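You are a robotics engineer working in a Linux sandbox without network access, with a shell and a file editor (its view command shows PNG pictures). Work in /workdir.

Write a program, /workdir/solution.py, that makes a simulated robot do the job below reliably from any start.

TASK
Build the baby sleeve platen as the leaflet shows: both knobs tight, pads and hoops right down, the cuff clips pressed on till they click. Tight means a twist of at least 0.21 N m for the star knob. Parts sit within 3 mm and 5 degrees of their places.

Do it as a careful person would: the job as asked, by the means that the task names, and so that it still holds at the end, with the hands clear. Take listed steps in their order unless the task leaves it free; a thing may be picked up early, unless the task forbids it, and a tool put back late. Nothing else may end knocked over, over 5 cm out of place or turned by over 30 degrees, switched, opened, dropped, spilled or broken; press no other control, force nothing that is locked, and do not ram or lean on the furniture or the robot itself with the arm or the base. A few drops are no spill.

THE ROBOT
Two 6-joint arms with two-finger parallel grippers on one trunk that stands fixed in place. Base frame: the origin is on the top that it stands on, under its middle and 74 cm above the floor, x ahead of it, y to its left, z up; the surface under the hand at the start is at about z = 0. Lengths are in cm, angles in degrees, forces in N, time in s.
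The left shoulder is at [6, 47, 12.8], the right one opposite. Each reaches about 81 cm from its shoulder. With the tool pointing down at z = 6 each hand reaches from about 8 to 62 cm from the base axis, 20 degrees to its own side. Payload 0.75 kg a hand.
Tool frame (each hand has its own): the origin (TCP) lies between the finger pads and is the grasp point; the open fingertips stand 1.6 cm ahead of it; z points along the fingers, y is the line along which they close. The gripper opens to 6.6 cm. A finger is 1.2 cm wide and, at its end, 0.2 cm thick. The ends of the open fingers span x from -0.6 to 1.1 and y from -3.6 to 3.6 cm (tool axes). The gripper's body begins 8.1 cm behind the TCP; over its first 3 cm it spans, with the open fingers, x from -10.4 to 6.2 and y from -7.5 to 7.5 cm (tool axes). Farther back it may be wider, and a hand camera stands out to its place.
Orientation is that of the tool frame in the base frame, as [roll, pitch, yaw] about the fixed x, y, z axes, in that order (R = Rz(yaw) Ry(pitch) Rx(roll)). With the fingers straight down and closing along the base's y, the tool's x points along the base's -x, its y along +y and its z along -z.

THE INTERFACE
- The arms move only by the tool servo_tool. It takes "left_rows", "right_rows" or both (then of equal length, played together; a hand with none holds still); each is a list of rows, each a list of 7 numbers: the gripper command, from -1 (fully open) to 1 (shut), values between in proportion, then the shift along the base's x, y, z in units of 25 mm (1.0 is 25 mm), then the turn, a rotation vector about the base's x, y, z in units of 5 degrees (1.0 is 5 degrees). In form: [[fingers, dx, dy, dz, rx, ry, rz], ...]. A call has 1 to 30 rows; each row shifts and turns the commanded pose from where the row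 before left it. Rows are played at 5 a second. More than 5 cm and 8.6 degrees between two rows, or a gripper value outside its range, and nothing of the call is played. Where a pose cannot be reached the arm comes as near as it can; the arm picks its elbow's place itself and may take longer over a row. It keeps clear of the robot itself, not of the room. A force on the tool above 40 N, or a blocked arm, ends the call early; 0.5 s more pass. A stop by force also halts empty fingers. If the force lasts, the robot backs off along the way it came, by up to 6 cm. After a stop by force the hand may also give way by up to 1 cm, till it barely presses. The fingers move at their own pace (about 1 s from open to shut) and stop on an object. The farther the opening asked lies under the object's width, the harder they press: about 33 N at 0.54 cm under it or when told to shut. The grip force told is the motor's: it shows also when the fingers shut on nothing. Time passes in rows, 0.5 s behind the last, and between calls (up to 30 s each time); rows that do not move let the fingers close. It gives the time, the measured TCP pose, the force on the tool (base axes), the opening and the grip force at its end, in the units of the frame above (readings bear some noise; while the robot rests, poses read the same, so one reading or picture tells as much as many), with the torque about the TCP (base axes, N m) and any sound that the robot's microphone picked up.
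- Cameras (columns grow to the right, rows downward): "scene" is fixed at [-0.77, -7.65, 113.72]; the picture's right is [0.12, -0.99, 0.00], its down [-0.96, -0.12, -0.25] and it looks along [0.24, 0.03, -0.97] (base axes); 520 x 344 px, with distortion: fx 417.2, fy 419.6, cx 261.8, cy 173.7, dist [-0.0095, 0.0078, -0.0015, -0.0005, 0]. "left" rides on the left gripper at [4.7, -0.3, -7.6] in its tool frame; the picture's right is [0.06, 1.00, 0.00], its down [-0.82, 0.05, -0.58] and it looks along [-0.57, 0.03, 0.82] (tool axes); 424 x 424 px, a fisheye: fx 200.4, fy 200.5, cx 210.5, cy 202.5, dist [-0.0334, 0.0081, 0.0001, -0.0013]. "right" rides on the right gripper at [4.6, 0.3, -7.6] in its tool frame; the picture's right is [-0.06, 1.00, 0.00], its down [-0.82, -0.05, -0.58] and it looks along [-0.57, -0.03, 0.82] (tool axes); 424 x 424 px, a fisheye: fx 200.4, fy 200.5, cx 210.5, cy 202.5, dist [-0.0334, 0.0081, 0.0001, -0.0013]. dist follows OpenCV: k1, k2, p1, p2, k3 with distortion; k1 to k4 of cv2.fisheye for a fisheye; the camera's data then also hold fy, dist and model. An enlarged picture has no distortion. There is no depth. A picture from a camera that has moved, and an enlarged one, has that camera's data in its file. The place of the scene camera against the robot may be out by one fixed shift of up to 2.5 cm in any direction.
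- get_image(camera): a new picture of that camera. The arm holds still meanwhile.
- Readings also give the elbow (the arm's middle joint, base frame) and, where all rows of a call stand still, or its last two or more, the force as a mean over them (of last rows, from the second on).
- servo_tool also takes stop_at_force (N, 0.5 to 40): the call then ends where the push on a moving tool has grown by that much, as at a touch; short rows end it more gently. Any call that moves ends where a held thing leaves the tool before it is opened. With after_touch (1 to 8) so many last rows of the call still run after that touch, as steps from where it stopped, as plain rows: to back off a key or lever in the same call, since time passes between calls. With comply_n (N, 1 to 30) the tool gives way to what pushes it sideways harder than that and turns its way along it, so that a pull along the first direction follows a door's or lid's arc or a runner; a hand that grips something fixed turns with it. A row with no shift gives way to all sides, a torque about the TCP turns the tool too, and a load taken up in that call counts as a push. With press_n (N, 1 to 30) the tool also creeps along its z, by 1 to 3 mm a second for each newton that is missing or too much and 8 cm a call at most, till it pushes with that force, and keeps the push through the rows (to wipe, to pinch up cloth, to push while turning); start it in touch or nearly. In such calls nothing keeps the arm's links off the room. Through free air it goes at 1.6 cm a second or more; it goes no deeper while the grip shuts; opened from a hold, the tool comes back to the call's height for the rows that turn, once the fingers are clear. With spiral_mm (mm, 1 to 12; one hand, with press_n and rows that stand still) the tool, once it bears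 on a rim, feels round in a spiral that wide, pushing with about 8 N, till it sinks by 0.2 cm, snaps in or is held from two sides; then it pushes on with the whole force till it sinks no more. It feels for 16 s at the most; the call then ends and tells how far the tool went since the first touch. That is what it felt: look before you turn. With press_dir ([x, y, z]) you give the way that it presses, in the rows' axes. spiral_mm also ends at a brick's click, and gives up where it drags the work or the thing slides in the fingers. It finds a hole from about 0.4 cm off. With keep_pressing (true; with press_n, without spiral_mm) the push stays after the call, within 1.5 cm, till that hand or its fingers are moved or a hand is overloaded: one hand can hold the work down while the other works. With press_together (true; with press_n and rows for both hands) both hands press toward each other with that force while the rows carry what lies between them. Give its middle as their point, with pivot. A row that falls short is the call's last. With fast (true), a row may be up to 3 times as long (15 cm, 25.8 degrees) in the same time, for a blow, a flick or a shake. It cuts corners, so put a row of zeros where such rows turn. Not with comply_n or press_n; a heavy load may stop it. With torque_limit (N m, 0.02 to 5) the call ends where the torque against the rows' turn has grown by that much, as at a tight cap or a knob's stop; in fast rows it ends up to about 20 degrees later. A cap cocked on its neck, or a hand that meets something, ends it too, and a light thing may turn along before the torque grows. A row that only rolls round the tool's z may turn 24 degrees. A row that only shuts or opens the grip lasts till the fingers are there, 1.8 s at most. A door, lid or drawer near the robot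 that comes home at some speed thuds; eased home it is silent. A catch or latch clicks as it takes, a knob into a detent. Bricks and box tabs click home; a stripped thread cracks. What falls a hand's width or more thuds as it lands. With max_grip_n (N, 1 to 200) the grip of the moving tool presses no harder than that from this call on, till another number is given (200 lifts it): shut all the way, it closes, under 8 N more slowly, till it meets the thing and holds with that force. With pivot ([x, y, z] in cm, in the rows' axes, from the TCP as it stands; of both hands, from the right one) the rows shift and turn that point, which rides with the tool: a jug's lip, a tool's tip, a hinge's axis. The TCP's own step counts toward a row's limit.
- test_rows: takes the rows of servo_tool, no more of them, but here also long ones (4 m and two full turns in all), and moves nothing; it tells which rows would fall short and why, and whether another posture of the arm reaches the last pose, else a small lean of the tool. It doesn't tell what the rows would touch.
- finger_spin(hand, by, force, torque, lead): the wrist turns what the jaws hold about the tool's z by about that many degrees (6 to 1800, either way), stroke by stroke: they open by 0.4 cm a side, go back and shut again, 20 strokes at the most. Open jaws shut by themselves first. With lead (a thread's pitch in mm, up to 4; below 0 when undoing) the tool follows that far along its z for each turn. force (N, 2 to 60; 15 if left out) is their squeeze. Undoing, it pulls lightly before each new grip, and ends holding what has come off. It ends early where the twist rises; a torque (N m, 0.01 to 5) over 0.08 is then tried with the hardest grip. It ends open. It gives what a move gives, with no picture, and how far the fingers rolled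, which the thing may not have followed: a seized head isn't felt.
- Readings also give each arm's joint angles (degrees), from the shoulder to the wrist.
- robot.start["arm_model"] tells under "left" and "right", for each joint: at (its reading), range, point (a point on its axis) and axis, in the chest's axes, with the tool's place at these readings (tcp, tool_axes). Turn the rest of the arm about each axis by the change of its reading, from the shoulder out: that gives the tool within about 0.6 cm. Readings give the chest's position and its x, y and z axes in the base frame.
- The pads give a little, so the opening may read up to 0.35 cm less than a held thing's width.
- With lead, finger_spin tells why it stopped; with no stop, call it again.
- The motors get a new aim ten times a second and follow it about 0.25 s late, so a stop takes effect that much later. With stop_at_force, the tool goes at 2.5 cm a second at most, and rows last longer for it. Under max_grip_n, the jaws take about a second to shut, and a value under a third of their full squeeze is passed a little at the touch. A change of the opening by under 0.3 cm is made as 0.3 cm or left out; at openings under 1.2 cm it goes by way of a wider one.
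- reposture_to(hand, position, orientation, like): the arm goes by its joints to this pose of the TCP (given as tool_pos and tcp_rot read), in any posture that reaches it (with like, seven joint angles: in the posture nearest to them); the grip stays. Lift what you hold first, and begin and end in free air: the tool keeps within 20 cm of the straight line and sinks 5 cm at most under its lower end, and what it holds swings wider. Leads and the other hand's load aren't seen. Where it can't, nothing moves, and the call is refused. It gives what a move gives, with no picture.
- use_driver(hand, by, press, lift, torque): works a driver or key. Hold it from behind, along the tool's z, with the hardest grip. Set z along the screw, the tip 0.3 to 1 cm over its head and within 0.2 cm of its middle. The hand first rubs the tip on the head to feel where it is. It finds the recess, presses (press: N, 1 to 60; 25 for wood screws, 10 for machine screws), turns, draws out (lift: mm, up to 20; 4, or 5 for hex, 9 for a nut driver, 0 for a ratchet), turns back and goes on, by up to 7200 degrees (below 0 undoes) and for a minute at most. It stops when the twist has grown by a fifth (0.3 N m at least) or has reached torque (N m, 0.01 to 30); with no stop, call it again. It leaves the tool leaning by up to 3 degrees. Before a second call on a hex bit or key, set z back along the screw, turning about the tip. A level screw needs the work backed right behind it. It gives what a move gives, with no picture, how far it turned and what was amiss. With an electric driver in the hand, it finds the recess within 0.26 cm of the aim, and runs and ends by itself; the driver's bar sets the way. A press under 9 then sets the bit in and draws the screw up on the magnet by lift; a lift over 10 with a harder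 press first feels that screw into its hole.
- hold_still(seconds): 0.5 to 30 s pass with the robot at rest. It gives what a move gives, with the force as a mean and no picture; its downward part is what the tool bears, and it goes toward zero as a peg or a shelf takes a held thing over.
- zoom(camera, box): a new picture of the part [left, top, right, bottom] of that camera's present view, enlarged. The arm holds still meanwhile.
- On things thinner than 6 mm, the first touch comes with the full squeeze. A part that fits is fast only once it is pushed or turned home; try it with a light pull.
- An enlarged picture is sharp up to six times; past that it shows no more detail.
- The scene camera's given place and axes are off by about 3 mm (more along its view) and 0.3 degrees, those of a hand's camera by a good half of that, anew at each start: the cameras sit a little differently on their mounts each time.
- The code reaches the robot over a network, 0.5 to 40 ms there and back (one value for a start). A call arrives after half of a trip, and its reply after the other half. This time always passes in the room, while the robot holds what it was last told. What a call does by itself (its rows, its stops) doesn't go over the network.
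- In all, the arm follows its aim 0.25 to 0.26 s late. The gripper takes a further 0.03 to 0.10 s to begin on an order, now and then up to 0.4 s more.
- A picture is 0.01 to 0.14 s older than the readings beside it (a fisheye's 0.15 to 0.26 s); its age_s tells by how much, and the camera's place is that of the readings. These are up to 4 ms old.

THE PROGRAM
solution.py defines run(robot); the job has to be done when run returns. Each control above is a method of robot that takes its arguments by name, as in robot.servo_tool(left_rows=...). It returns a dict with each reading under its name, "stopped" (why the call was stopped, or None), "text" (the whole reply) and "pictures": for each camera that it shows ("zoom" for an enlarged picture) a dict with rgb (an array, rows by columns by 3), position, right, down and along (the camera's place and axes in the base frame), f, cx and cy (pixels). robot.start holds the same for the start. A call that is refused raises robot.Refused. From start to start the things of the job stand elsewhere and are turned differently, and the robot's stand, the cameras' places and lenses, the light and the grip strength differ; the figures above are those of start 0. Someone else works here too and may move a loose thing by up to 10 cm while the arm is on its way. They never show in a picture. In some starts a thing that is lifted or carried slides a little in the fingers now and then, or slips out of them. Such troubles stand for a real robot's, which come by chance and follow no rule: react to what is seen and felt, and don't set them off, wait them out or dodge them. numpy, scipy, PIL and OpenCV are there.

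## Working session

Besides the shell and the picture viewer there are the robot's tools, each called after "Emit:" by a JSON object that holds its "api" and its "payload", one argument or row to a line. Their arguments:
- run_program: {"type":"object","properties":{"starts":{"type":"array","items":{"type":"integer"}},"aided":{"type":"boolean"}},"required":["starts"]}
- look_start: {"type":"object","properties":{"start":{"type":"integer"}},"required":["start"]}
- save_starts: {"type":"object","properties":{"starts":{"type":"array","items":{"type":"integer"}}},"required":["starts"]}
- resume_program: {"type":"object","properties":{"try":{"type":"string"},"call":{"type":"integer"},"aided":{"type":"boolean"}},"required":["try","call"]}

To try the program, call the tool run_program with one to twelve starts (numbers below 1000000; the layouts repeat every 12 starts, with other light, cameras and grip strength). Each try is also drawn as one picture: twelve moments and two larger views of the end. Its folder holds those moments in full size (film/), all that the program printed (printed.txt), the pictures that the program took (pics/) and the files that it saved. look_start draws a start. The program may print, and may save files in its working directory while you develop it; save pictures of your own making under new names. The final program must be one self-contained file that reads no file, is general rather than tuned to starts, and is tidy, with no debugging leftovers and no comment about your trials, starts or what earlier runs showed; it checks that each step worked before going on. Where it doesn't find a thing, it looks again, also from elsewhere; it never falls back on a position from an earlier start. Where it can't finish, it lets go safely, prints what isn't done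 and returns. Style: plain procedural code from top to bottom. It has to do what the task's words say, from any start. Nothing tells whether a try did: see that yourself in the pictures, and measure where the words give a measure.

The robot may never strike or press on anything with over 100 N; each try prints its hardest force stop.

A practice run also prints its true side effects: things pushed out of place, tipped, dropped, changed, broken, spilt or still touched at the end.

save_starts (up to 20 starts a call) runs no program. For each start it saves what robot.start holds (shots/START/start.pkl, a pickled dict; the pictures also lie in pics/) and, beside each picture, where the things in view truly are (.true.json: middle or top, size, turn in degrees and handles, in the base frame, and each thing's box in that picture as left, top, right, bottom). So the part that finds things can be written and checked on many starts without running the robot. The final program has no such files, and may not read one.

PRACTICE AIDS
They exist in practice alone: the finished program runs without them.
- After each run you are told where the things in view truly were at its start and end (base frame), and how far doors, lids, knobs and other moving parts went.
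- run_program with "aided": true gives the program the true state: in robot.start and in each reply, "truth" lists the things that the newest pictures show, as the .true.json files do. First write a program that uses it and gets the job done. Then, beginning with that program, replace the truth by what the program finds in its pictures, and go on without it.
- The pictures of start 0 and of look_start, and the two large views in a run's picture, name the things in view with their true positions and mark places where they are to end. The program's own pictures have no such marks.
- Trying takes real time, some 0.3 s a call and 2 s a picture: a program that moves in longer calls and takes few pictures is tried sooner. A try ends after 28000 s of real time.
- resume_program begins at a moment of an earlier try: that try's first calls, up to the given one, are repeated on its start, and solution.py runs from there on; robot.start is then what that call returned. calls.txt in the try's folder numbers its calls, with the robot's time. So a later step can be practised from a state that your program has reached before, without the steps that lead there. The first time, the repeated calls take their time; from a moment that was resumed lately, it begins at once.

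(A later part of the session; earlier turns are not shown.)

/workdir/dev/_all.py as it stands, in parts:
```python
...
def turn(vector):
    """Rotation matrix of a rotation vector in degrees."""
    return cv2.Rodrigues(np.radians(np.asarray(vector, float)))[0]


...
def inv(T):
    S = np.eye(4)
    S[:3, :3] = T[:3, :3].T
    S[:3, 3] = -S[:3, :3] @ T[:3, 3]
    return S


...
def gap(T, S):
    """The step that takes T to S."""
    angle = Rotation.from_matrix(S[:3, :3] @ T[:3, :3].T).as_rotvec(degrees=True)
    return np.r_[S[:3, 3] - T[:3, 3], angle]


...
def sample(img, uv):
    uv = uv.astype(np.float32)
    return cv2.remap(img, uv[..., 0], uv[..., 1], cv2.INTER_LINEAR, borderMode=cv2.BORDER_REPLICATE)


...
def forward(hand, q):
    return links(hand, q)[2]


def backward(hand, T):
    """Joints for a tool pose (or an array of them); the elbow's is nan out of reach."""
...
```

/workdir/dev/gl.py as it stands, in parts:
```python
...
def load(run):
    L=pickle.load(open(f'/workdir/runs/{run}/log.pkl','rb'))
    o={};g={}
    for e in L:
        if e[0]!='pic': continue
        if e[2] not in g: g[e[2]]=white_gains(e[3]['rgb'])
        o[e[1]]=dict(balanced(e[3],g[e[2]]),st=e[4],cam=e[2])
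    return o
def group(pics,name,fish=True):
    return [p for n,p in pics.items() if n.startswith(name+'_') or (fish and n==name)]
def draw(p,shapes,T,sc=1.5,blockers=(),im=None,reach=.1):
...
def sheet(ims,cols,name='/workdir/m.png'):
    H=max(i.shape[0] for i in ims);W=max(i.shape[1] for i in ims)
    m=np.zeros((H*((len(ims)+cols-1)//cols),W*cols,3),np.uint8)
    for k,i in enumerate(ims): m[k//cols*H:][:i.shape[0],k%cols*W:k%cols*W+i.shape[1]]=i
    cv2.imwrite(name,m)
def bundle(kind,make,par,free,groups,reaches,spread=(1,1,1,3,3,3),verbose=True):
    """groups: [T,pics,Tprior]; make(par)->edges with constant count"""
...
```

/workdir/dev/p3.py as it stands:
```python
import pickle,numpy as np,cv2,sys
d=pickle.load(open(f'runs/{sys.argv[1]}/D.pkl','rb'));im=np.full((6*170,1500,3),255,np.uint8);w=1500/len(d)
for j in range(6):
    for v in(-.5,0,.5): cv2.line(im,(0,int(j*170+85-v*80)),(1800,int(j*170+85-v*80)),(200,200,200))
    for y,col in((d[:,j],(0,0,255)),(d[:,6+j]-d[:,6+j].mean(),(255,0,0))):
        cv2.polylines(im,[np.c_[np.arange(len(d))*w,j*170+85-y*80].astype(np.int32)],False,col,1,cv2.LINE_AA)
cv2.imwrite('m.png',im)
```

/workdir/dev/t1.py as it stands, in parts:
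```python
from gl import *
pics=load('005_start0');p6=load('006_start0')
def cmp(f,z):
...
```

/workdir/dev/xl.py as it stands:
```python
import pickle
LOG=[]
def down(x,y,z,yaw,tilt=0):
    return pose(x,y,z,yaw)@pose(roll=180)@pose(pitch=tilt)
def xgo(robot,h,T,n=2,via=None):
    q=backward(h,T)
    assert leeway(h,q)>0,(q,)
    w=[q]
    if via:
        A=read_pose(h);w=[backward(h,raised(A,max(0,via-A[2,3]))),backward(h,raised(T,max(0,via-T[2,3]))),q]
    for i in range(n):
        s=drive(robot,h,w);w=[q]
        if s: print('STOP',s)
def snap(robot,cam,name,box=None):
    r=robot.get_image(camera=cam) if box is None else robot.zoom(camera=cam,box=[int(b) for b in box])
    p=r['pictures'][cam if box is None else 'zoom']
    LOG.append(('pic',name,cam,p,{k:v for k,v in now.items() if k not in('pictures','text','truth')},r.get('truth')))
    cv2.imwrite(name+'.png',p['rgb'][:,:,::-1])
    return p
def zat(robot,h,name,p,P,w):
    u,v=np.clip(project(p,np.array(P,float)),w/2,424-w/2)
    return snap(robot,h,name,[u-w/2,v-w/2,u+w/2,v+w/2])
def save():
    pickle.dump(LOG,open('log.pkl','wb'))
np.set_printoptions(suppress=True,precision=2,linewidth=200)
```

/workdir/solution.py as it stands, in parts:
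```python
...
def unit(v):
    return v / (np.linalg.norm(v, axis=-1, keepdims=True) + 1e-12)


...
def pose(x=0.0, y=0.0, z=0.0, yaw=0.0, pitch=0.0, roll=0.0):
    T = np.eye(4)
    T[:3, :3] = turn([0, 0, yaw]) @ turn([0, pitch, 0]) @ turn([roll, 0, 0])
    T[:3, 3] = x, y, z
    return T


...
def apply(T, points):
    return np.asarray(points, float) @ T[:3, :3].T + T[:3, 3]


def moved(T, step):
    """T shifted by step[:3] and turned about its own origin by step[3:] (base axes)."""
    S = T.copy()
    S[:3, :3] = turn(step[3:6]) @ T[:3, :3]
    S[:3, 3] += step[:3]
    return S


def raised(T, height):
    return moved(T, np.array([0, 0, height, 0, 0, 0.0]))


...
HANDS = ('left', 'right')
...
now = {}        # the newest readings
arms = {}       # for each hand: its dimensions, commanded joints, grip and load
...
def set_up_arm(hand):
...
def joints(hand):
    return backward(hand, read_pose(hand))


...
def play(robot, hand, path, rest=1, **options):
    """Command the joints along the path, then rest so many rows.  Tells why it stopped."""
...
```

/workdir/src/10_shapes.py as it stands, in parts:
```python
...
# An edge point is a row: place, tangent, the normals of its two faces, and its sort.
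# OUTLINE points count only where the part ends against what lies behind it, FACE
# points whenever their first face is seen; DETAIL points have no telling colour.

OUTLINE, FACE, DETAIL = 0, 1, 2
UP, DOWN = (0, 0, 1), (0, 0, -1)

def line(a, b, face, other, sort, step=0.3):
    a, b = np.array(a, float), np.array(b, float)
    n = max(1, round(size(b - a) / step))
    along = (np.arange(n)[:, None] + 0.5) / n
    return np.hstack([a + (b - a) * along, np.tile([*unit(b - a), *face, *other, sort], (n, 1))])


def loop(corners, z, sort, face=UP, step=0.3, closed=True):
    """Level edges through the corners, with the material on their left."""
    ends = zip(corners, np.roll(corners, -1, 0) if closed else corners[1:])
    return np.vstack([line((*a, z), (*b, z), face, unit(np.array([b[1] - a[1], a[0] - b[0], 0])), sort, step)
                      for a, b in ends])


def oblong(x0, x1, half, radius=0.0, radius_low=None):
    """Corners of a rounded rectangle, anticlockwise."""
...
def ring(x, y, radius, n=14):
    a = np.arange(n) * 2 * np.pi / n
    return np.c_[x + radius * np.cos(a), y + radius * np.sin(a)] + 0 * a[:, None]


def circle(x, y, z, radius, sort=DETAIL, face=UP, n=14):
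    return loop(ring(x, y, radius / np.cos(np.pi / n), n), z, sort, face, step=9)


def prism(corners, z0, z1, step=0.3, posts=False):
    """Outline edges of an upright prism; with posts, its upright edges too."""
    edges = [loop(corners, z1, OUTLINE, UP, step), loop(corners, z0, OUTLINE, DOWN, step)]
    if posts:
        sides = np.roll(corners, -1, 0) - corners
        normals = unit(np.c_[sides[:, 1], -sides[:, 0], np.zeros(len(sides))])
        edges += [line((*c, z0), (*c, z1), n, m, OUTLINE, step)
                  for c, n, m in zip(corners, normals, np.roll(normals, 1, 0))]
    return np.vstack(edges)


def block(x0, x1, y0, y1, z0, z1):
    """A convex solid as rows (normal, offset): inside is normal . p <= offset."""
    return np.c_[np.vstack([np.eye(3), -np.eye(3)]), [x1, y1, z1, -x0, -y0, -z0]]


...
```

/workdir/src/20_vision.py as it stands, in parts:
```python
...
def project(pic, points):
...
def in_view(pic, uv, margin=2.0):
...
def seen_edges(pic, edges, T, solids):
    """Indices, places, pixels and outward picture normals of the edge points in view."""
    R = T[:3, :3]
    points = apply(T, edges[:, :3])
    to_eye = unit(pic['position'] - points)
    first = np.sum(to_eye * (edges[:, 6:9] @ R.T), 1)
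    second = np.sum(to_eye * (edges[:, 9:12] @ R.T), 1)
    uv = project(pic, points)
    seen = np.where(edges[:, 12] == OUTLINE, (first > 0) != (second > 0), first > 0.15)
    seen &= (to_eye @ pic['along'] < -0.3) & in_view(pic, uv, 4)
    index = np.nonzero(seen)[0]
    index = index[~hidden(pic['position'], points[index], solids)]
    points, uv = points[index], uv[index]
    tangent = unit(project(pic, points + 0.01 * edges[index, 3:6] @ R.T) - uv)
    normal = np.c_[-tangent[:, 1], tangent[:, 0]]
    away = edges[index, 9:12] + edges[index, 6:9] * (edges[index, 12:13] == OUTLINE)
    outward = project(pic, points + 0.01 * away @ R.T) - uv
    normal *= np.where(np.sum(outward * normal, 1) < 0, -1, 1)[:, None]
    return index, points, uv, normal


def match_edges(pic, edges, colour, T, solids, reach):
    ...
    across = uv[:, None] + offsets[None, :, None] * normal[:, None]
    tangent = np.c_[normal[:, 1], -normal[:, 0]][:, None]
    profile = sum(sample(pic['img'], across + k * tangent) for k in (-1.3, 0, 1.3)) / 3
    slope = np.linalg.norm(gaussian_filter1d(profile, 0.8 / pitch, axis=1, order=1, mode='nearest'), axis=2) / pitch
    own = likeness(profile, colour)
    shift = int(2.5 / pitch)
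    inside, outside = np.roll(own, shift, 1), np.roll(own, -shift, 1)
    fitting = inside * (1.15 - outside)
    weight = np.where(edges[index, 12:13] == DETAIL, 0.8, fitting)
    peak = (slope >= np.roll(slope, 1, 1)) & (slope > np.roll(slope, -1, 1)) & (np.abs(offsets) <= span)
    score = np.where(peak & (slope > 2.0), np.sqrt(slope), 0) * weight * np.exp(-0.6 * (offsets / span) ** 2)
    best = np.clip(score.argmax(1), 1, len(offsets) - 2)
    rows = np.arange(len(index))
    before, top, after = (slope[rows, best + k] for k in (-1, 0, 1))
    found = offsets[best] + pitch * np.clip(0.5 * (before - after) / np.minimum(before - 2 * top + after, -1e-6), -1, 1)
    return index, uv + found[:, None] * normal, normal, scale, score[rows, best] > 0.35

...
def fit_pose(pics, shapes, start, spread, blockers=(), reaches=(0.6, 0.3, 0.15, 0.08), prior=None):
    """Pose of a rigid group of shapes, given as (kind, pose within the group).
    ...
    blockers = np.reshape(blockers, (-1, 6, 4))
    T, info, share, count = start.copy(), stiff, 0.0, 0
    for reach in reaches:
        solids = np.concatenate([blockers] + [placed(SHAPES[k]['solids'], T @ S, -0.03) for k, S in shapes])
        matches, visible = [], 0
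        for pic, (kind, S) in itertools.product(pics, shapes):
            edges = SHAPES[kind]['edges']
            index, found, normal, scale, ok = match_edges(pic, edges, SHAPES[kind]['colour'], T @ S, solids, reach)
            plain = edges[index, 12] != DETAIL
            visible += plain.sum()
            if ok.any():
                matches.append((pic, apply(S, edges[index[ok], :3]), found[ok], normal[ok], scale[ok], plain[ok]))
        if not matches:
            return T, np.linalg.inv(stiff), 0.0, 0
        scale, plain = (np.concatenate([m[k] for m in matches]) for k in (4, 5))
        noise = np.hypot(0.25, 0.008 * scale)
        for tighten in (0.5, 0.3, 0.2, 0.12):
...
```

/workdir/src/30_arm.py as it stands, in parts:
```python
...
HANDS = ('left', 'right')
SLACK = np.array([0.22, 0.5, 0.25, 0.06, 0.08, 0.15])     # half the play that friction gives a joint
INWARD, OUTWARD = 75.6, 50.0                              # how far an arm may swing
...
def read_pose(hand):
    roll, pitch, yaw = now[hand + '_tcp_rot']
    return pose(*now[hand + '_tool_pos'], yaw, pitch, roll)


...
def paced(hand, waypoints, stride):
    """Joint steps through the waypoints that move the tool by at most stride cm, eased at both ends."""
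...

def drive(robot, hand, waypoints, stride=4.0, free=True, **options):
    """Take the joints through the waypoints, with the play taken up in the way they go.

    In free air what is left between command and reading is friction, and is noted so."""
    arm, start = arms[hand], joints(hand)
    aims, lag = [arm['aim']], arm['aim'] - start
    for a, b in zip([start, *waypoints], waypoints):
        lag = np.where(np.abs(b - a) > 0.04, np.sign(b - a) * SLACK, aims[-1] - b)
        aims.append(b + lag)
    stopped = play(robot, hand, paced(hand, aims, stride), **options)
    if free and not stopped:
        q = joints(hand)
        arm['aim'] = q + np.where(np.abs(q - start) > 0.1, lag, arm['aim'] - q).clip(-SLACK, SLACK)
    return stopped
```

View /workdir/m.png

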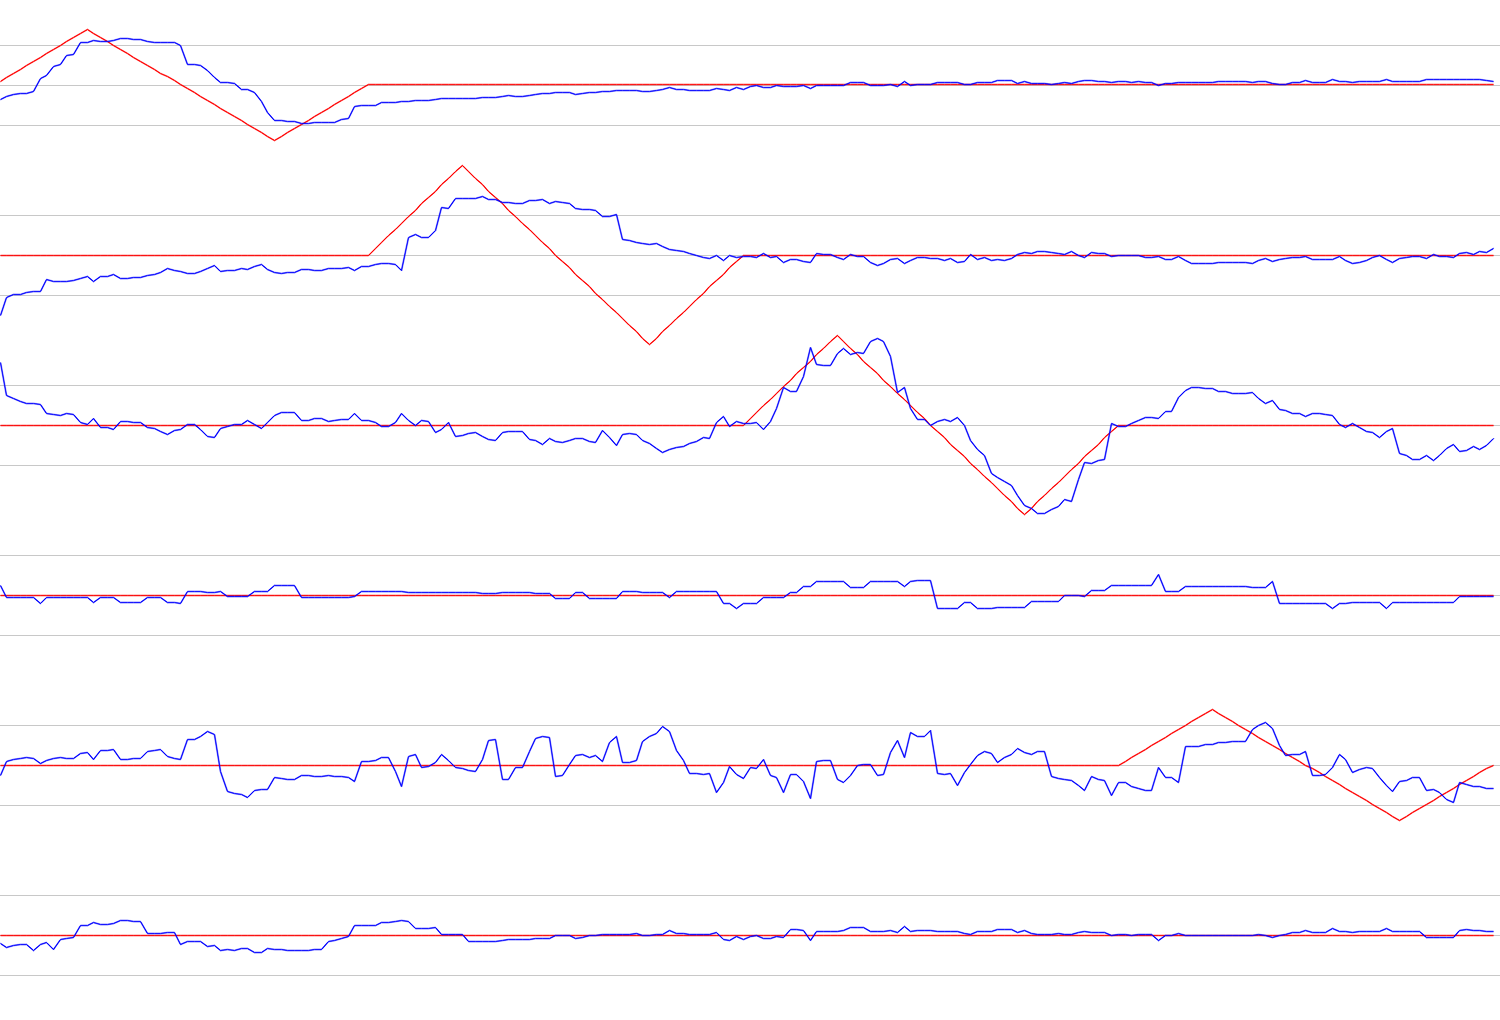

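```bash
cd /workdir && cat > dev/e7.py <<'E'
def run(robot):
    now.update(robot.start)
    for h in HANDS: set_up_arm(h)
    h='right';T0=down(28,-3,12,200)
    xgo(robot,h,T0,1);R=[]
    def cmd(a,fl):
        play(robot,h,[a+np.eye(6)[5]*fl,a],rest=0)
        R.append(np.r_[a-a0,joints(h)-a0])
    a0=arms[h]['aim'].copy()
    for fl in (1.5,4):
      for j in (0,1,4):
        for sg,n in((1,10),(-1,20),(1,10)):
            for i in range(n): cmd(arms[h]['aim']+np.eye(6)[j]*sg*(.07,.11,.08,0,.07)[j],fl)
    pickle.dump(np.array(R),open('D.pkl','wb'))
E
cat src/[0-9]*.py dev/xl.py dev/e7.py > solution.py
```

```text
(no output)
```

Emit:
{"api": "run_program", "payload": {
  "starts": [0]
}}

```text
start 0: the program ran to its end; ended at 233 s after 241 calls; force stops 0; side effects: none; picture: runs/015_start0/film.png
truly, at the start (base frame, cm): platen base middle [20.5, -1.9, 3.2], turned 94.0 degrees; bed riser middle [28.1, 26.2, 1.5], turned -87.0 degrees; sleeve bed middle [18.5, 25.5, 0.8], turned -81.0 degrees; bed pad middle [44.2, 3.2, 0.5], turned -171.0 degrees; small hoop middle [44.4, 30.7, 0.7], turned 171.0 degrees; bed riser middle [1.6, -26.8, 1.5], turned -70.0 degrees; sleeve bed middle [23.1, -33.6, 0.8], turned -85.0 degrees; bed pad middle [34.9, -15.5, 0.5], turned -100.0 degrees; small hoop middle [38.7, -35.5, 0.7], turned 175.0 degrees; bridge bar middle [42.7, -18.2, 0.5], turned -180.0 degrees; cuff clip middle [34.6, 42.1, 0.8], turned -172.0 degrees; star knob middle [46.5, 46.5, 1.2], turned -146.0 degrees; cuff clip middle [38.8, -48.4, 0.8], turned -112.0 degrees; star knob middle [44.9, -48.5, 1.2], turned -3.0 degrees; folded teal shirt middle [36.2, 89.7, 6.5], turned -90.0 degrees
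truly, at the end (base frame, cm): platen base middle [20.5, -1.9, 3.2], turned 94.0 degrees; bed riser middle [28.1, 26.2, 1.5], turned -87.0 degrees; sleeve bed middle [18.5, 25.5, 0.8], turned -81.0 degrees; bed pad middle [44.2, 3.2, 0.5], turned -171.0 degrees; small hoop middle [44.4, 30.7, 0.7], turned 171.0 degrees; bed riser middle [1.6, -26.8, 1.5], turned -70.0 degrees; sleeve bed middle [23.1, -33.6, 0.8], turned -85.0 degrees; bed pad middle [34.9, -15.5, 0.5], turned -100.0 degrees; small hoop middle [38.7, -35.5, 0.7], turned 175.0 degrees; bridge bar middle [42.7, -18.2, 0.5], turned -180.0 degrees; cuff clip middle [34.6, 42.1, 0.8], turned -172.0 degrees; star knob middle [46.5, 46.5, 1.2], turned -146.0 degrees; cuff clip middle [38.8, -48.4, 0.8], turned -112.0 degrees; star knob middle [44.9, -48.5, 1.2], turned -3.0 degrees; leaflet middle [65.3, -0.6, 13.3], turned -87.0 degrees; folded teal shirt middle [36.2, 89.7, 6.5], turned -90.0 degrees
```

```bash
cd /workdir && python3 dev/p3.py 015_start0
```

```text
(no output)
```

View /workdir/m.png

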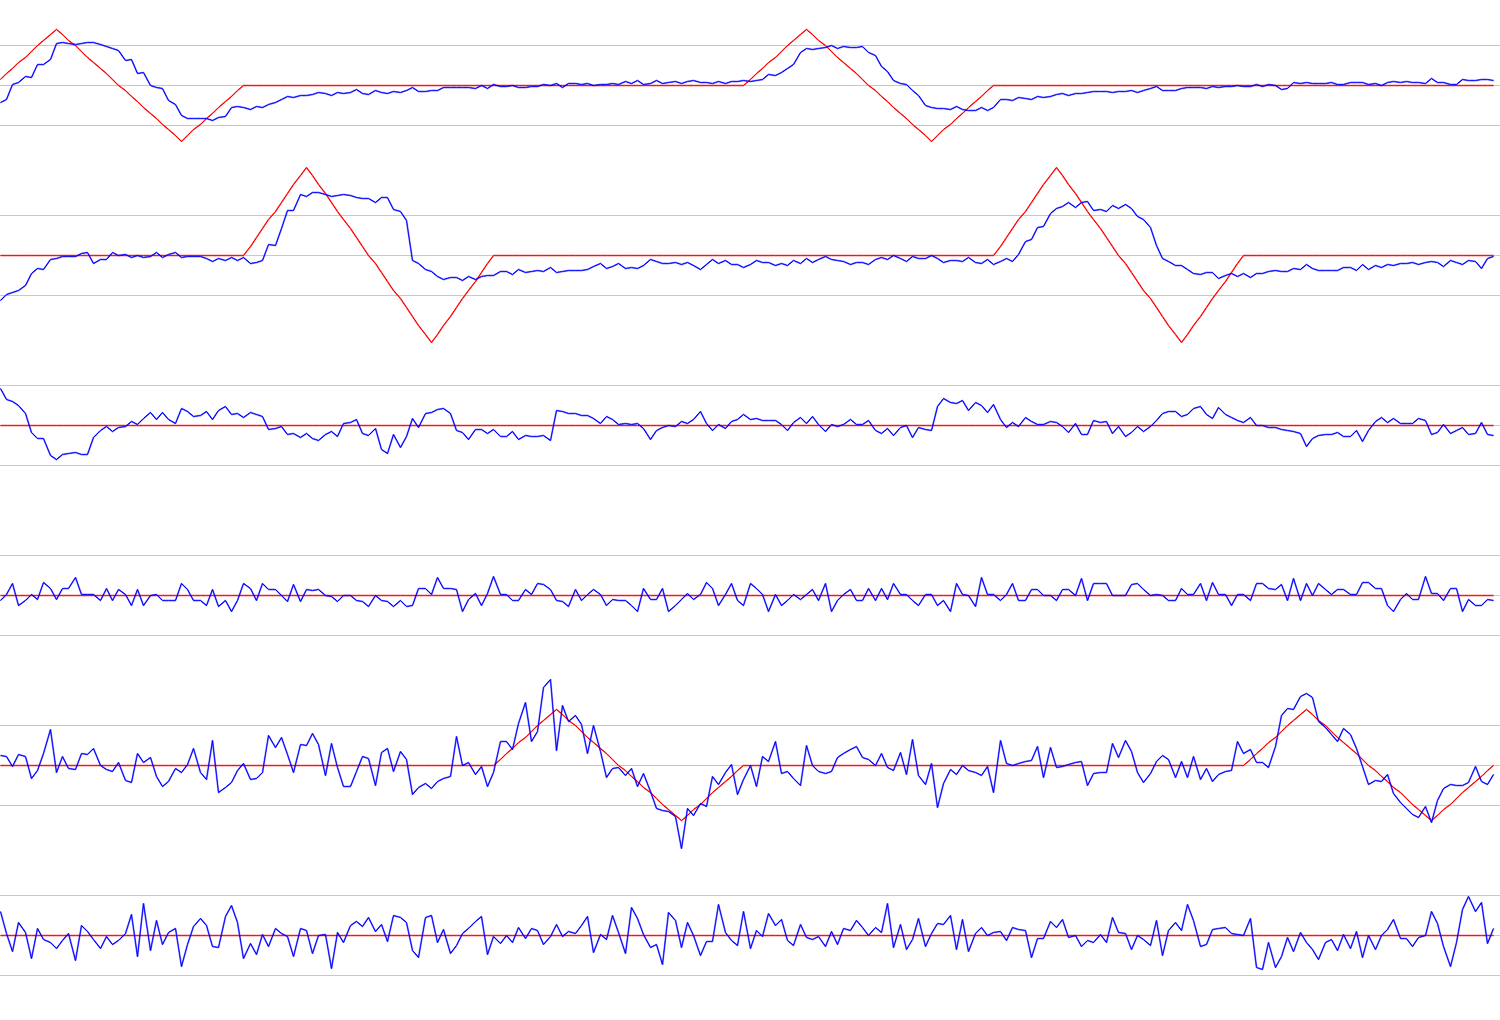

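```bash
cd /workdir && cat > dev/p4.py <<'E'
from gl import *
now.update(pickle.load(open('shots/0/start.pkl','rb')))
for h in HANDS: set_up_arm(h)
exec(open('dev/xl.py').read())
h='right';T0=down(28,-3,12,200);q0=backward(h,T0)
for r in ('014','015'):
    d=pickle.load(open(f'runs/{r}_start0/D.pkl','rb'))
    X=np.array([gap(T0,T) for T in forward(h,q0+d[:,6:])]);X[:,:3]=X[:,:3]@turn([0,0,q0[0]])*10;X[:,3:]=X[:,3:]@turn([0,0,q0[0]])
    print(r,'cart',np.diff(X,2,axis=0).std(0)/6**.5,'joint',np.diff(d[:,6:],2,axis=0).std(0)/6**.5)
    print(np.corrcoef(np.diff(d[:,6:],2,axis=0).T))
print(X[40:64].T)
E
python3 dev/p4.py; sed -n 5,8p runs/015_start0/calls.txt | cut -c1-400
```

```text
014 cart [0.23 0.14 0.25 0.03 0.07 0.02] joint [0.02 0.03 0.05 0.03 0.08 0.02]
[[ 1.   -0.08  0.08 -0.39 -0.19  0.35]
 [-0.08  1.   -0.55  0.03  0.45  0.01]
 [ 0.08 -0.55  1.   -0.07 -0.58 -0.05]
 [-0.39  0.03 -0.07  1.    0.38 -0.22]
 [-0.19  0.45 -0.58  0.38  1.   -0.01]
 [ 0.35  0.01 -0.05 -0.22 -0.01  1.  ]]
015 cart [0.5  0.33 0.23 0.09 0.15 0.16] joint [0.02 0.04 0.06 0.09 0.16 0.17]
[[ 1.   -0.06  0.09 -0.28 -0.2   0.32]
 [-0.06  1.   -0.7  -0.06  0.28 -0.06]
 [ 0.09 -0.7   1.   -0.06 -0.38  0.12]
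 [-0.28 -0.06 -0.06  1.    0.14 -0.45]
 [-0.2   0.28 -0.38  0.14  1.   -0.06]
 [ 0.32 -0.06  0.12 -0.45 -0.06  1.  ]]
[[ 1.64  1.73  1.56  0.63  1.08  0.53  1.63  2.35  1.3   1.17  0.9   1.43  2.51  0.94  2.24  2.39  2.35  1.5   1.61  1.87  2.64  2.3   2.34  2.39]
 [-3.23 -3.41 -2.82 -2.73 -2.5  -2.46 -2.37 -1.79 -2.32 -1.83 -1.74 -1.47 -1.84 -2.05 -1.97 -1.79 -1.7  -1.56 -2.06 -2.37 -1.44 -1.93 -2.02 -2.11]
 [ 0.62  0.62  0.52 -0.31 -0.3  -2.22 -3.71 -3.79 -5.22 -5.22 -5.32 -5.31 -5.4  -5.42 -5.2  -6.1  -6.1  -6.12 -5.11 -4.91 -4.99 -4.2  -3.9  -3.79]
 [-0.19 -0.34 -0.12 -0.2  -0.2  -0.27 -0.35 -0.13 -0.35 -0.21 -0.22 -0.21 -0.27 -0.29 -0.35 -0.28 -0.27 -0.34 -0.35 -0.41 -0.27 -0.34 -0.35 -0.41]
 [-0.31 -0.31 -0.24  0.25  0.11  0.47  0.39  0.18  0.68  0.68  0.82  0.68  0.32  0.75  0.39  0.32  0.33  0.54  0.54  0.47  0.18  0.4   0.39  0.18]
 [-0.47 -0.27 -0.56 -0.36 -0.56 -0.46 -0.36 -0.16 -0.46 -0.46 -0.15 -0.36 -0.36  0.04 -0.36 -0.26 -0.46 -0.46 -0.46 -0.56 -0.37 -0.46 -0.26 -0.57]]
5 7.4 s servo_tool
6 8.3 s servo_tool
7 9.3 s servo_tool
8 10.3 s servo_tool
```

```bash
cd /workdir && python3 - <<'E'
s=open('src/30_arm.py').read()
i=s.index('def drive(')
s=s[:i]+'''def drive(robot, hand, waypoints, stride=4.0, free=True, **options):
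    """Take the joints through the waypoints, with the play taken up in the way they go.

    In free air what is left between command and reading is friction and sag, and is noted so."""
    arm, start = arms[hand], joints(hand)
    aims = [arm['aim']]
    for a, b in zip([start, *waypoints], waypoints):
        lag = np.sign(b - a) * SLACK * (np.abs(b - a) > 0.05)
        aims.append(b + lag)
    stopped = play(robot, hand, paced(hand, aims, stride), **options)
    if free and not stopped:
        q = joints(hand)
        went = np.abs(q - start) > 0.12
        noted = q + np.where(went, lag, arm['aim'] - q).clip(-SLACK, SLACK)
        trust = np.where((SLACK > 0) | (np.abs(q - start).max() > 3), 1.0, 0.5)
        arm['aim'] = arm['aim'] + trust * (noted - arm['aim'])
    return stopped
'''
s=s.replace("np.array([0.22, 0.5, 0.25, 0.06, 0.08, 0.15])","np.array([0.25, 0.55, 0.3, 0, 0, 0])")
open('src/30_arm.py','w').write(s)
E
cat > dev/e6.py <<'E'
def trimmed(h,T,point):
    q=backward(h,T);q[[0,2]]=joints(h)[[0,2]];use=[1,3,4,5]
    for _ in range(2):
        F=forward(h,q+np.vstack([np.zeros(6),np.eye(6)[use]*.01]))
        e=np.array([np.r_[apply(T,point)-apply(S,point),gap(S,T)[5]] for S in F])
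        q[use]+=np.linalg.solve((e[0]-e[1:]).T/.01,e[0])
    return q
def run(robot):
    now.update(robot.start)
    for h in HANDS: set_up_arm(h)
    rng=np.random.default_rng(0);pt=np.array([4.5,0,2.])
    for h,T0 in (('left',down(24,8,14,120)),('right',down(28,-3,12,200))):
        xgo(robot,h,T0,1);A=[]
        err=lambda T:(apply(read_pose(h),pt)-apply(T,pt))*10
        for k in range(14):
            T=moved(T0,rng.normal(size=6)*[.3,.3,.3,.5,.5,.5]);goal=backward(h,T)
            for n in range(4):
                drive(robot,h,[goal],rest=0)
                if np.abs(joints(h)-goal)[[0,2]].max()<.25: break
            es=[err(T)]
            for i in range(2):
                drive(robot,h,[trimmed(h,T,pt)],rest=0);es.append(err(T))
            T=raised(T,-.4);drive(robot,h,[trimmed(h,T,pt)],rest=0);es.append(err(T))
            A.append(es);print(n,np.hypot(*np.array(es)[:,:2].T).round(1),es[-1].round(1),gap(T,read_pose(h))[3:].round(1))
        print(np.sqrt((np.array(A)**2).mean(0)))
        xgo(robot,h,down(35,47*arms[h]['side'],20,180),1)
E
cat src/[0-9]*.py dev/xl.py dev/e6.py > solution.py
```

```text
(no output)
```

Emit:
{"api": "run_program", "payload": {
  "starts": [0]
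}}

```text
start 0: the program ran to its end; ended at 116 s after 141 calls; force stops 0; side effects: none; picture: runs/016_start0/film.png
truly, at the start (base frame, cm): platen base middle [20.5, -1.9, 3.2], turned 94.0 degrees; bed riser middle [28.1, 26.2, 1.5], turned -87.0 degrees; sleeve bed middle [18.5, 25.5, 0.8], turned -81.0 degrees; bed pad middle [44.2, 3.2, 0.5], turned -171.0 degrees; small hoop middle [44.4, 30.7, 0.7], turned 171.0 degrees; bed riser middle [1.6, -26.8, 1.5], turned -70.0 degrees; sleeve bed middle [23.1, -33.6, 0.8], turned -85.0 degrees; bed pad middle [34.9, -15.5, 0.5], turned -100.0 degrees; small hoop middle [38.7, -35.5, 0.7], turned 175.0 degrees; bridge bar middle [42.7, -18.2, 0.5], turned -180.0 degrees; cuff clip middle [34.6, 42.1, 0.8], turned -172.0 degrees; star knob middle [46.5, 46.5, 1.2], turned -146.0 degrees; cuff clip middle [38.8, -48.4, 0.8], turned -112.0 degrees; star knob middle [44.9, -48.5, 1.2], turned -3.0 degrees; folded teal shirt middle [36.2, 89.7, 6.5], turned -90.0 degrees
truly, at the end (base frame, cm): platen base middle [20.5, -1.9, 3.2], turned 94.0 degrees; bed riser middle [28.1, 26.2, 1.5], turned -87.0 degrees; sleeve bed middle [18.5, 25.5, 0.8], turned -81.0 degrees; bed pad middle [44.2, 3.2, 0.5], turned -171.0 degrees; small hoop middle [44.4, 30.7, 0.7], turned 171.0 degrees; bed riser middle [1.6, -26.8, 1.5], turned -70.0 degrees; sleeve bed middle [23.1, -33.6, 0.8], turned -85.0 degrees; bed pad middle [34.9, -15.5, 0.5], turned -100.0 degrees; small hoop middle [38.7, -35.5, 0.7], turned 175.0 degrees; bridge bar middle [42.7, -18.2, 0.5], turned -180.0 degrees; cuff clip middle [34.6, 42.1, 0.8], turned -172.0 degrees; star knob middle [46.5, 46.5, 1.2], turned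 -146.0 degrees; cuff clip middle [38.8, -48.4, 0.8], turned -112.0 degrees; star knob middle [44.9, -48.5, 1.2], turned -3.0 degrees; folded teal shirt middle [36.2, 89.7, 6.5], turned -90.0 degrees
0 [0.8 0.5 0.5 0.2] [-0.   0.2  2. ] [0.2 0.3 0.2]
0 [0.8 1.2 0.3 0.8] [ 0.6 -0.6  2.9] [-0.3  0.2  0.1]
0 [1.1 1.1 1.1 1.3] [ 0.9 -0.9  0.7] [ 0.3 -0.1  0.2]
2 [0.2 0.7 0.7 0.2] [0.1 0.2 0.9] [ 0.4  0.3 -0.2]
1 [0.1 0.6 0.9 0.5] [-0.5  0.3  1.8] [ 0.2  0.2 -0.3]
0 [0.2 0.3 0.4 0.2] [0.2 0.  1.4] [ 0.6 -0.1  0. ]
0 [1.  0.1 0.7 1. ] [ 0.7  0.7 -0.6] [0.5 0.2 0.2]
0 [0.8 0.5 0.1 0.8] [ 0.4 -0.7  2. ] [ 0.2  0.2 -0.2]
0 [2.3 1.1 1.  1.8] [ 1.8 -0.2  2.1] [-0.3 -0.5 -0.1]
0 [0.9 0.7 0.2 0.4] [0.4 0.2 0.6] [ 0.6 -0.3  0.1]
0 [0.8 0.4 1.4 0.6] [ 0.6 -0.2  0.5] [ 0.4  0.2 -0.1]
0 [0.5 0.3 0.4 0.5] [-0.2 -0.5  2.7] [-0.   0.3 -0.1]
3 [0.8 1.4 1.  0.6] [0.5 0.4 3.3] [ 0.1 -0.2  0.2]
0 [1.  1.  1.2 0.7] [ 0.2 -0.7  2.8] [-0.5  0.2 -0.2]
[[0.72 0.64 1.67]
 [0.46 0.65 0.72]
 [0.56 0.57 0.6 ]
 [0.66 0.48 1.96]]
1 [0.5 0.9 1.1 0.7] [0.4 0.5 4.3] [ 0.6 -0.1  0.2]
2 [0.7 0.6 0.6 1.6] [-0.3  1.6  3.4] [ 0.2  0.3 -0.2]
3 [1.4 0.7 0.6 1.7] [1.  1.3 1.9] [ 0.4 -0.3  0.1]
0 [2.1 1.6 1.1 0.4] [-0.3  0.3  4.3] [-0.2 -0.4 -0. ]
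1 [1.5 0.3 0.7 0.4] [-0.4 -0.2  2.4] [-0.1  0.  -0.1]
3 [0.9 1.2 0.7 0.8] [0.2 0.8 3. ] [ 0.3 -0.1  0.1]
3 [2.2 0.1 0.5 1.1] [1.  0.6 4.1] [ 0.6 -0.7 -0. ]
0 [2.1 0.9 0.3 0.2] [ 0.1 -0.2  2.3] [ 0.2  0.3 -0. ]
3 [0.5 1.  1.6 0.8] [0.4 0.6 2.7] [ 0.1 -0.   0. ]
1 [0.9 0.8 0.9 0.5] [ 0.2 -0.4  3.4] [-0.5 -0.1  0.1]
0 [1.6 1.3 0.2 0.7] [-0.6 -0.5  0.7] [-0.3  0.   0.1]
0 [2.1 1.7 0.8 1.6] [0.8 1.4 1.7] [0.3 0.  0. ]
1 [1.5 1.4 1.3 0.6] [-0.4  0.5 -0.1] [-0.3  0.9  0.1]
1 [1.4 1.8 0.8 0.2] [0.1 0.1 2.7] [-0.  -0.3 -0.2]
[[1.15 0.97 1.76]
 [0.74 0.86 0.81]
 [0.48 0.73 0.67]
 [0.53 0.79 2.9 ]]
```

```bash
cd /workdir
python3 - <<'E'
s=open('src/10_shapes.py').read()
s=s.replace('''# OUTLINE points count only where the part ends against what lies behind it, FACE
# points whenever their first face is seen; DETAIL points have no telling colour.

OUTLINE, FACE, DETAIL = 0, 1, 2''','''# OUTLINE points count only where the part ends against what lies behind it, FACE
# points whenever their first face is seen.  POST and DETAIL are the same two without
# a telling colour.

OUTLINE, FACE, POST, DETAIL = range(4)''')
s=s.replace('''def prism(corners, z0, z1, step=0.3, posts=False):
    """Outline edges of an upright prism; with posts, its upright edges too."""
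    edges = [loop(corners, z1, OUTLINE, UP, step), loop(corners, z0, OUTLINE, DOWN, step)]
    if posts:
        sides = np.roll(corners, -1, 0) - corners
        normals = unit(np.c_[sides[:, 1], -sides[:, 0], np.zeros(len(sides))])
        edges += [line((*c, z0), (*c, z1), n, m, OUTLINE, step)
                  for c, n, m in zip(corners, normals, np.roll(normals, 1, 0))]
    return np.vstack(edges)
''','''def uprights(corners, z0, z1, sort=OUTLINE, step=0.3):
    sides = np.roll(corners, -1, 0) - corners
    normals = unit(np.c_[sides[:, 1], -sides[:, 0], np.zeros(len(sides))])
    return np.vstack([line((*c, z0), (*c, z1), n, m, sort, step)
                      for c, n, m in zip(corners, normals, np.roll(normals, 1, 0))])


def prism(corners, z0, z1, step=0.3):
    return np.vstack([loop(corners, z1, OUTLINE, UP, step), loop(corners, z0, OUTLINE, DOWN, step),
                      uprights(corners, z0, z1, OUTLINE, step)])
''')
s=s.replace(" + 0 * a[:, None]","")
open('src/10_shapes.py','w').write(s)
s=open('src/20_vision.py').read()
s=s.replace("np.where(edges[:, 12] == OUTLINE, (first","np.where(edges[:, 12] % 2 == OUTLINE, (first")
s=s.replace("(edges[index, 12:13] == OUTLINE)","(edges[index, 12:13] % 2 == OUTLINE)")
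s=s.replace("edges[index, 12:13] == DETAIL","edges[index, 12:13] >= POST").replace("edges[index, 12] != DETAIL","edges[index, 12] < POST")
open('src/20_vision.py','w').write(s)
E
cat > dev/g_base.py <<'E'
from gl import *
P=load('011_start0');I=np.eye(4)
def base(q):
    e=[prism(oblong(-10.75,10.75,q['hw'],q['r']),0,q['t'])]
    if 'sx' in q:
        for s in(1,-1):
            e+=[uprights(ring(q['sx'],s*q['y'],q['pr'],16),4.9,6.1,POST),uprights(ring(q['px'],s*q['y'],q['pr'],16),3.3,4.5,POST)]
            e+=[circle(q['sx'],s*q['y'],q['sz'],q['tr']),circle(q['px'],s*q['y'],q['pz'],q['tr'])]
    return np.vstack(e)
par=dict(hw=7.5,r=1.2,t=.8)
SHAPES['base']=dict(colour='blue',edges=base(par),solids=np.array([block(-10.4,10.4,-7.2,7.2,0,.7)]))
T0=pose(20.5,-1.9,0,94);G=[]
for n in range(7):
    ps=group(P,'pin%d'%n)
    T,C,sh,c=fit_pose(ps[:4],[('base',I)],T0,[2,2,1,3,3,3],reaches=(1.6,1,.6,.3,.15,.08))
    print(n,gap(T0,T),round(sh,2),c);G.append([T,ps[1:],T0])
par=bundle('base',base,par,['hw','r','t'],G,(.2,.1,.06))
par.update(sx=8.75,px=2.35,y=4.5,pr=.3,sz=6.4,pz=4.9,tr=.17)
SHAPES['base']['edges']=base(par)
def crops(name):
  rows=[]
  for q in ([8.75,4.5,6],[8.75,-4.5,6],[2.35,4.5,4.5],[2.35,-4.5,4.5]):
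    ims=[]
    for T,ps,_ in G:
        c=[(p['f']/((apply(T,q)-p['position'])@p['along']),i) for i,p in enumerate(ps) if in_view(p,project(p,apply(T,q)),30)]
        if not c: ims.append(np.zeros((220,220,3),np.uint8));continue
        f,i=max(c);p=ps[i];u=project(p,apply(T,q))*2;k=45/f
        ims.append(cv2.warpAffine(draw(p,[('base',I)],T,2,reach=.05),np.array([[k,0,110-u[0]*k],[0,k,110-u[1]*k]]),(220,220),flags=cv2.INTER_AREA))
    rows+=ims
  sheet(rows,7,name)
par=bundle('base',base,par,['sx','px','y','pr'],G,(.25,.15,.1))
par=bundle('base',base,par,['sx','px','y','pr','sz','pz','tr','t'],G,(.1,.06,.05))
crops('m.png')
E
python3 dev/g_base.py
```

```text
0 [ 0.23 -0.8   0.21 -1.37 -1.14  0.44] 0.82 427
1 [ 0.17 -0.73  0.28 -1.45 -1.02  0.51] 0.85 480
2 [ 0.02 -0.54  0.29 -1.33 -1.27  0.4 ] 0.88 440
3 [-0.08 -0.61  0.12 -1.32 -1.46  0.44] 0.87 471
4 [-0.24 -0.81  0.37 -0.75 -2.33  0.26] 0.97 331
5 [ 0.06 -0.64  0.23 -1.45 -1.05  0.58] 0.87 479
6 [-0.45 -0.66  0.41 -0.94 -1.4  -0.2 ] 0.99 228
hw=7.496(0.001) r=1.177(0.004) t=1.008(0.240) med 0.58
sx=8.771(0.003) px=2.410(0.004) y=4.436(0.003) pr=0.203(0.002) med 0.63
sx=8.755(0.003) px=2.465(0.004) y=4.407(0.004) pr=0.173(0.002) sz=6.318(0.160) pz=4.955(0.160) tr=0.174(0.001) t=0.951(0.160) med 0.74
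```

View /workdir/m.png

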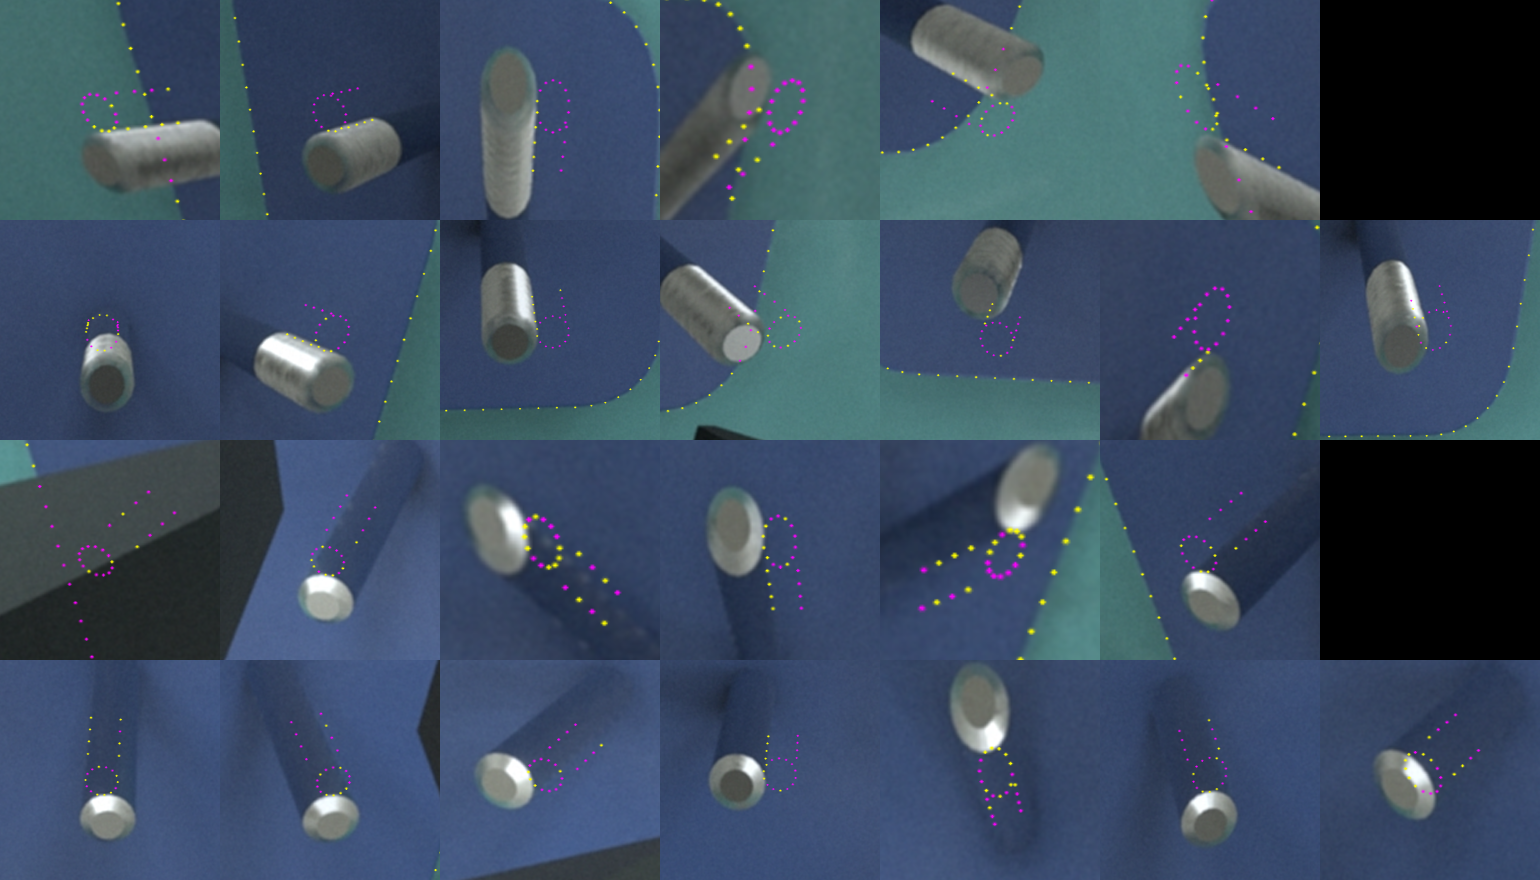

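```bash
cd /workdir && python3 - <<'E'
s=open('dev/g_base.py').read()
s=s.replace("uprights(ring(q['sx'],s*q['y'],q['pr'],16),4.9,6.1,POST),uprights(ring(q['px'],s*q['y'],q['pr'],16),3.3,4.5,POST)","uprights(ring(q['sx'],s*q['y'],q['pr'],16),4.9,6.1,POST),circle(q['px'],s*q['y'],q['cz'],q['cr'])")
s=s.replace("par.update(sx=8.75,px=2.35,y=4.5,pr=.3,sz=6.4,pz=4.9,tr=.17)","par.update(t=.8,sx=8.25,px=1.9,y=4.45,pr=.28,sz=6.4,pz=4.95,tr=.19,cz=4.83,cr=.3)")
s=s.replace("['hw','r','t']","['hw','r']").replace("[8.75,4.5,6],[8.75,-4.5,6],[2.35,4.5,4.5],[2.35,-4.5,4.5]","[8.25,4.5,6],[8.25,-4.5,6],[1.9,-4.5,4.5]")
s=s.replace("['sx','px','y','pr'],G,(.25,.15,.1)","['sx','px','y','sz','pz','cz'],G,(.15,.1,.08)").replace("['sx','px','y','pr','sz','pz','tr','t']","['sx','px','y','pr','sz','pz','tr','cz','cr']")
open('dev/g_base.py','w').write(s)
E
python3 dev/g_base.py | tail -2
cat > dev/g_parts.py <<'E'
from gl import *
p6=load('006_start0');I=np.eye(4)
def go(kind,colour,solids,make,par,free,T0,names,coarse=(1.5,1,.6,.3,.15),fine=(.2,.12,.08,.05),spread=(1,1,1,3,3,3),G=None):
    SHAPES[kind]=dict(colour=colour,edges=make(par),solids=np.array(solids))
    if G is None:
      G=[]
      for n in names:
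        T,C,sh,c=fit_pose(group(p6,n),[(kind,I)],T0,spread,reaches=coarse)
        G.append([T,group(p6,n,False),T0])
    par.update(bundle(kind,make,par,free,G,fine,spread))
    print('  ',*[gap(T0,g[0]) for g in G])
    return G
def W(T): return moved(pose(0,0,0),np.array([.1,-.7,.2,0,0,0]))@moved(T,np.array([0,0,0,-1.3,-1.2,.4]))
ims=[]
def bed(q):
    t=q['t']
    head=oblong(-13.1,q['sh'],3.2,q['r1'],q['r0'])
    out=np.vstack([[[13.1,-q['nw']],[13.1,q['nw']],[q['sh']+1e-3,q['nw']]],head,[[q['sh']+1e-3,-q['nw']]]])
    e=[loop(out,t,FACE),circle(q['h1'],0,t,q['r']),circle(q['h2'],0,t,q['r'])]
    if 'px' in q:
        e+=[circle(q['px'],s*q['py'],q['pz'],q['pr']) for s in(1,-1)]
        e+=[loop(oblong(q['a0'],q['a1'],q['ay'],q['ar']),q['az'],DETAIL),loop(oblong(q['b0'],q['b1'],q['by'],q['br'])[::-1],q['az'],DETAIL)]
    return np.vstack(e)
par=dict(t=.4,sh=4.3,r1=.52,r0=1.53,nw=2.6,h1=11.6,h2=5.25,r=.367)
G=go('bed','metal',[block(-11.5,3,-1.5,1.5,0,.7)],bed,par,['sh','h1','h2','r'],W(pose(18.5,25.5,0,-81)),['bedA','bedB','bedC','bedD'])
par.update(px=8.3,py=1.9,pz=1.6,pr=.15,a0=-11.8,a1=3.2,ay=1.9,ar=.9,az=1.2,b0=-11.5,b1=2.9,by=1.65,br=.7)
SHAPES['bed']['edges']=bed(par)
pickle.dump(G,open('dev/bedT.pkl','wb'))
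# rectified views of the bed at z=1.2
def rect(p,T,x0,x1,z,s=70):
    X,Y=np.meshgrid(np.arange(x0,x1,1/s),np.arange(3.5,-3.5,-1/s))
    im=sample(p['rgb'][:,:,::-1].copy(),project(p,apply(T,np.stack([X,Y,X*0+z],-1))))
    for x in np.arange(np.ceil(x0),x1): 
        cv2.line(im,(int((x-x0)*s),0),(int((x-x0)*s),12),(0,0,255));cv2.putText(im,'%d'%x,(int((x-x0)*s)+2,24),0,.4,(0,0,255))
    for y in range(-3,4): cv2.line(im,(0,int((3.5-y)*s)),(12,int((3.5-y)*s)),(0,0,255))
    cv2.putText(im,str(apply(inv(T),p['position']).round(1)),(20,480),0,.5,(0,0,255))
    return im
ims=[rect(G[0][1][1],G[0][0],-.5,5.5,1.2),rect(G[1][1][1],G[1][0],-.5,5.5,1.2),rect(G[2][1][1],G[2][0],-.5,5.5,1.2),rect(G[0][1][2],G[0][0],5,11,1.6),rect(G[1][1][2],G[1][0],-14,-8,1.2),rect(G[3][1][1],G[3][0],-14,-8,1.2),rect(G[3][1][0],G[3][0],-14,-8,1.2),rect(G[2][1][2],G[2][0],5,11,1.6)]
sheet(ims,4,'m2.png')
E
python3 dev/g_parts.py
```

```text
sx=8.259(0.003) px=1.966(0.004) y=4.501(0.003) sz=6.272(0.008) pz=4.888(0.010) cz=4.719(0.010) med 0.71
sx=8.259(0.002) px=1.963(0.004) y=4.500(0.003) pr=0.309(0.001) sz=6.270(0.007) pz=4.888(0.009) tr=0.189(0.001) cz=4.723(0.008) cr=0.299(0.001) med 0.75
sh=4.322(0.006) h1=11.605(0.003) h2=5.325(0.005) r=0.368(0.001) med 0.54
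   [-0.14  0.23 -0.47 -0.53 -0.23  0.24] [ 0.11  0.3  -0.15 -0.22 -0.14  0.22] [-0.26 -0.21 -0.16 -0.88  0.55 -0.53] [-0.02  0.6   0.04 -0.21 -1.47  0.08]
```

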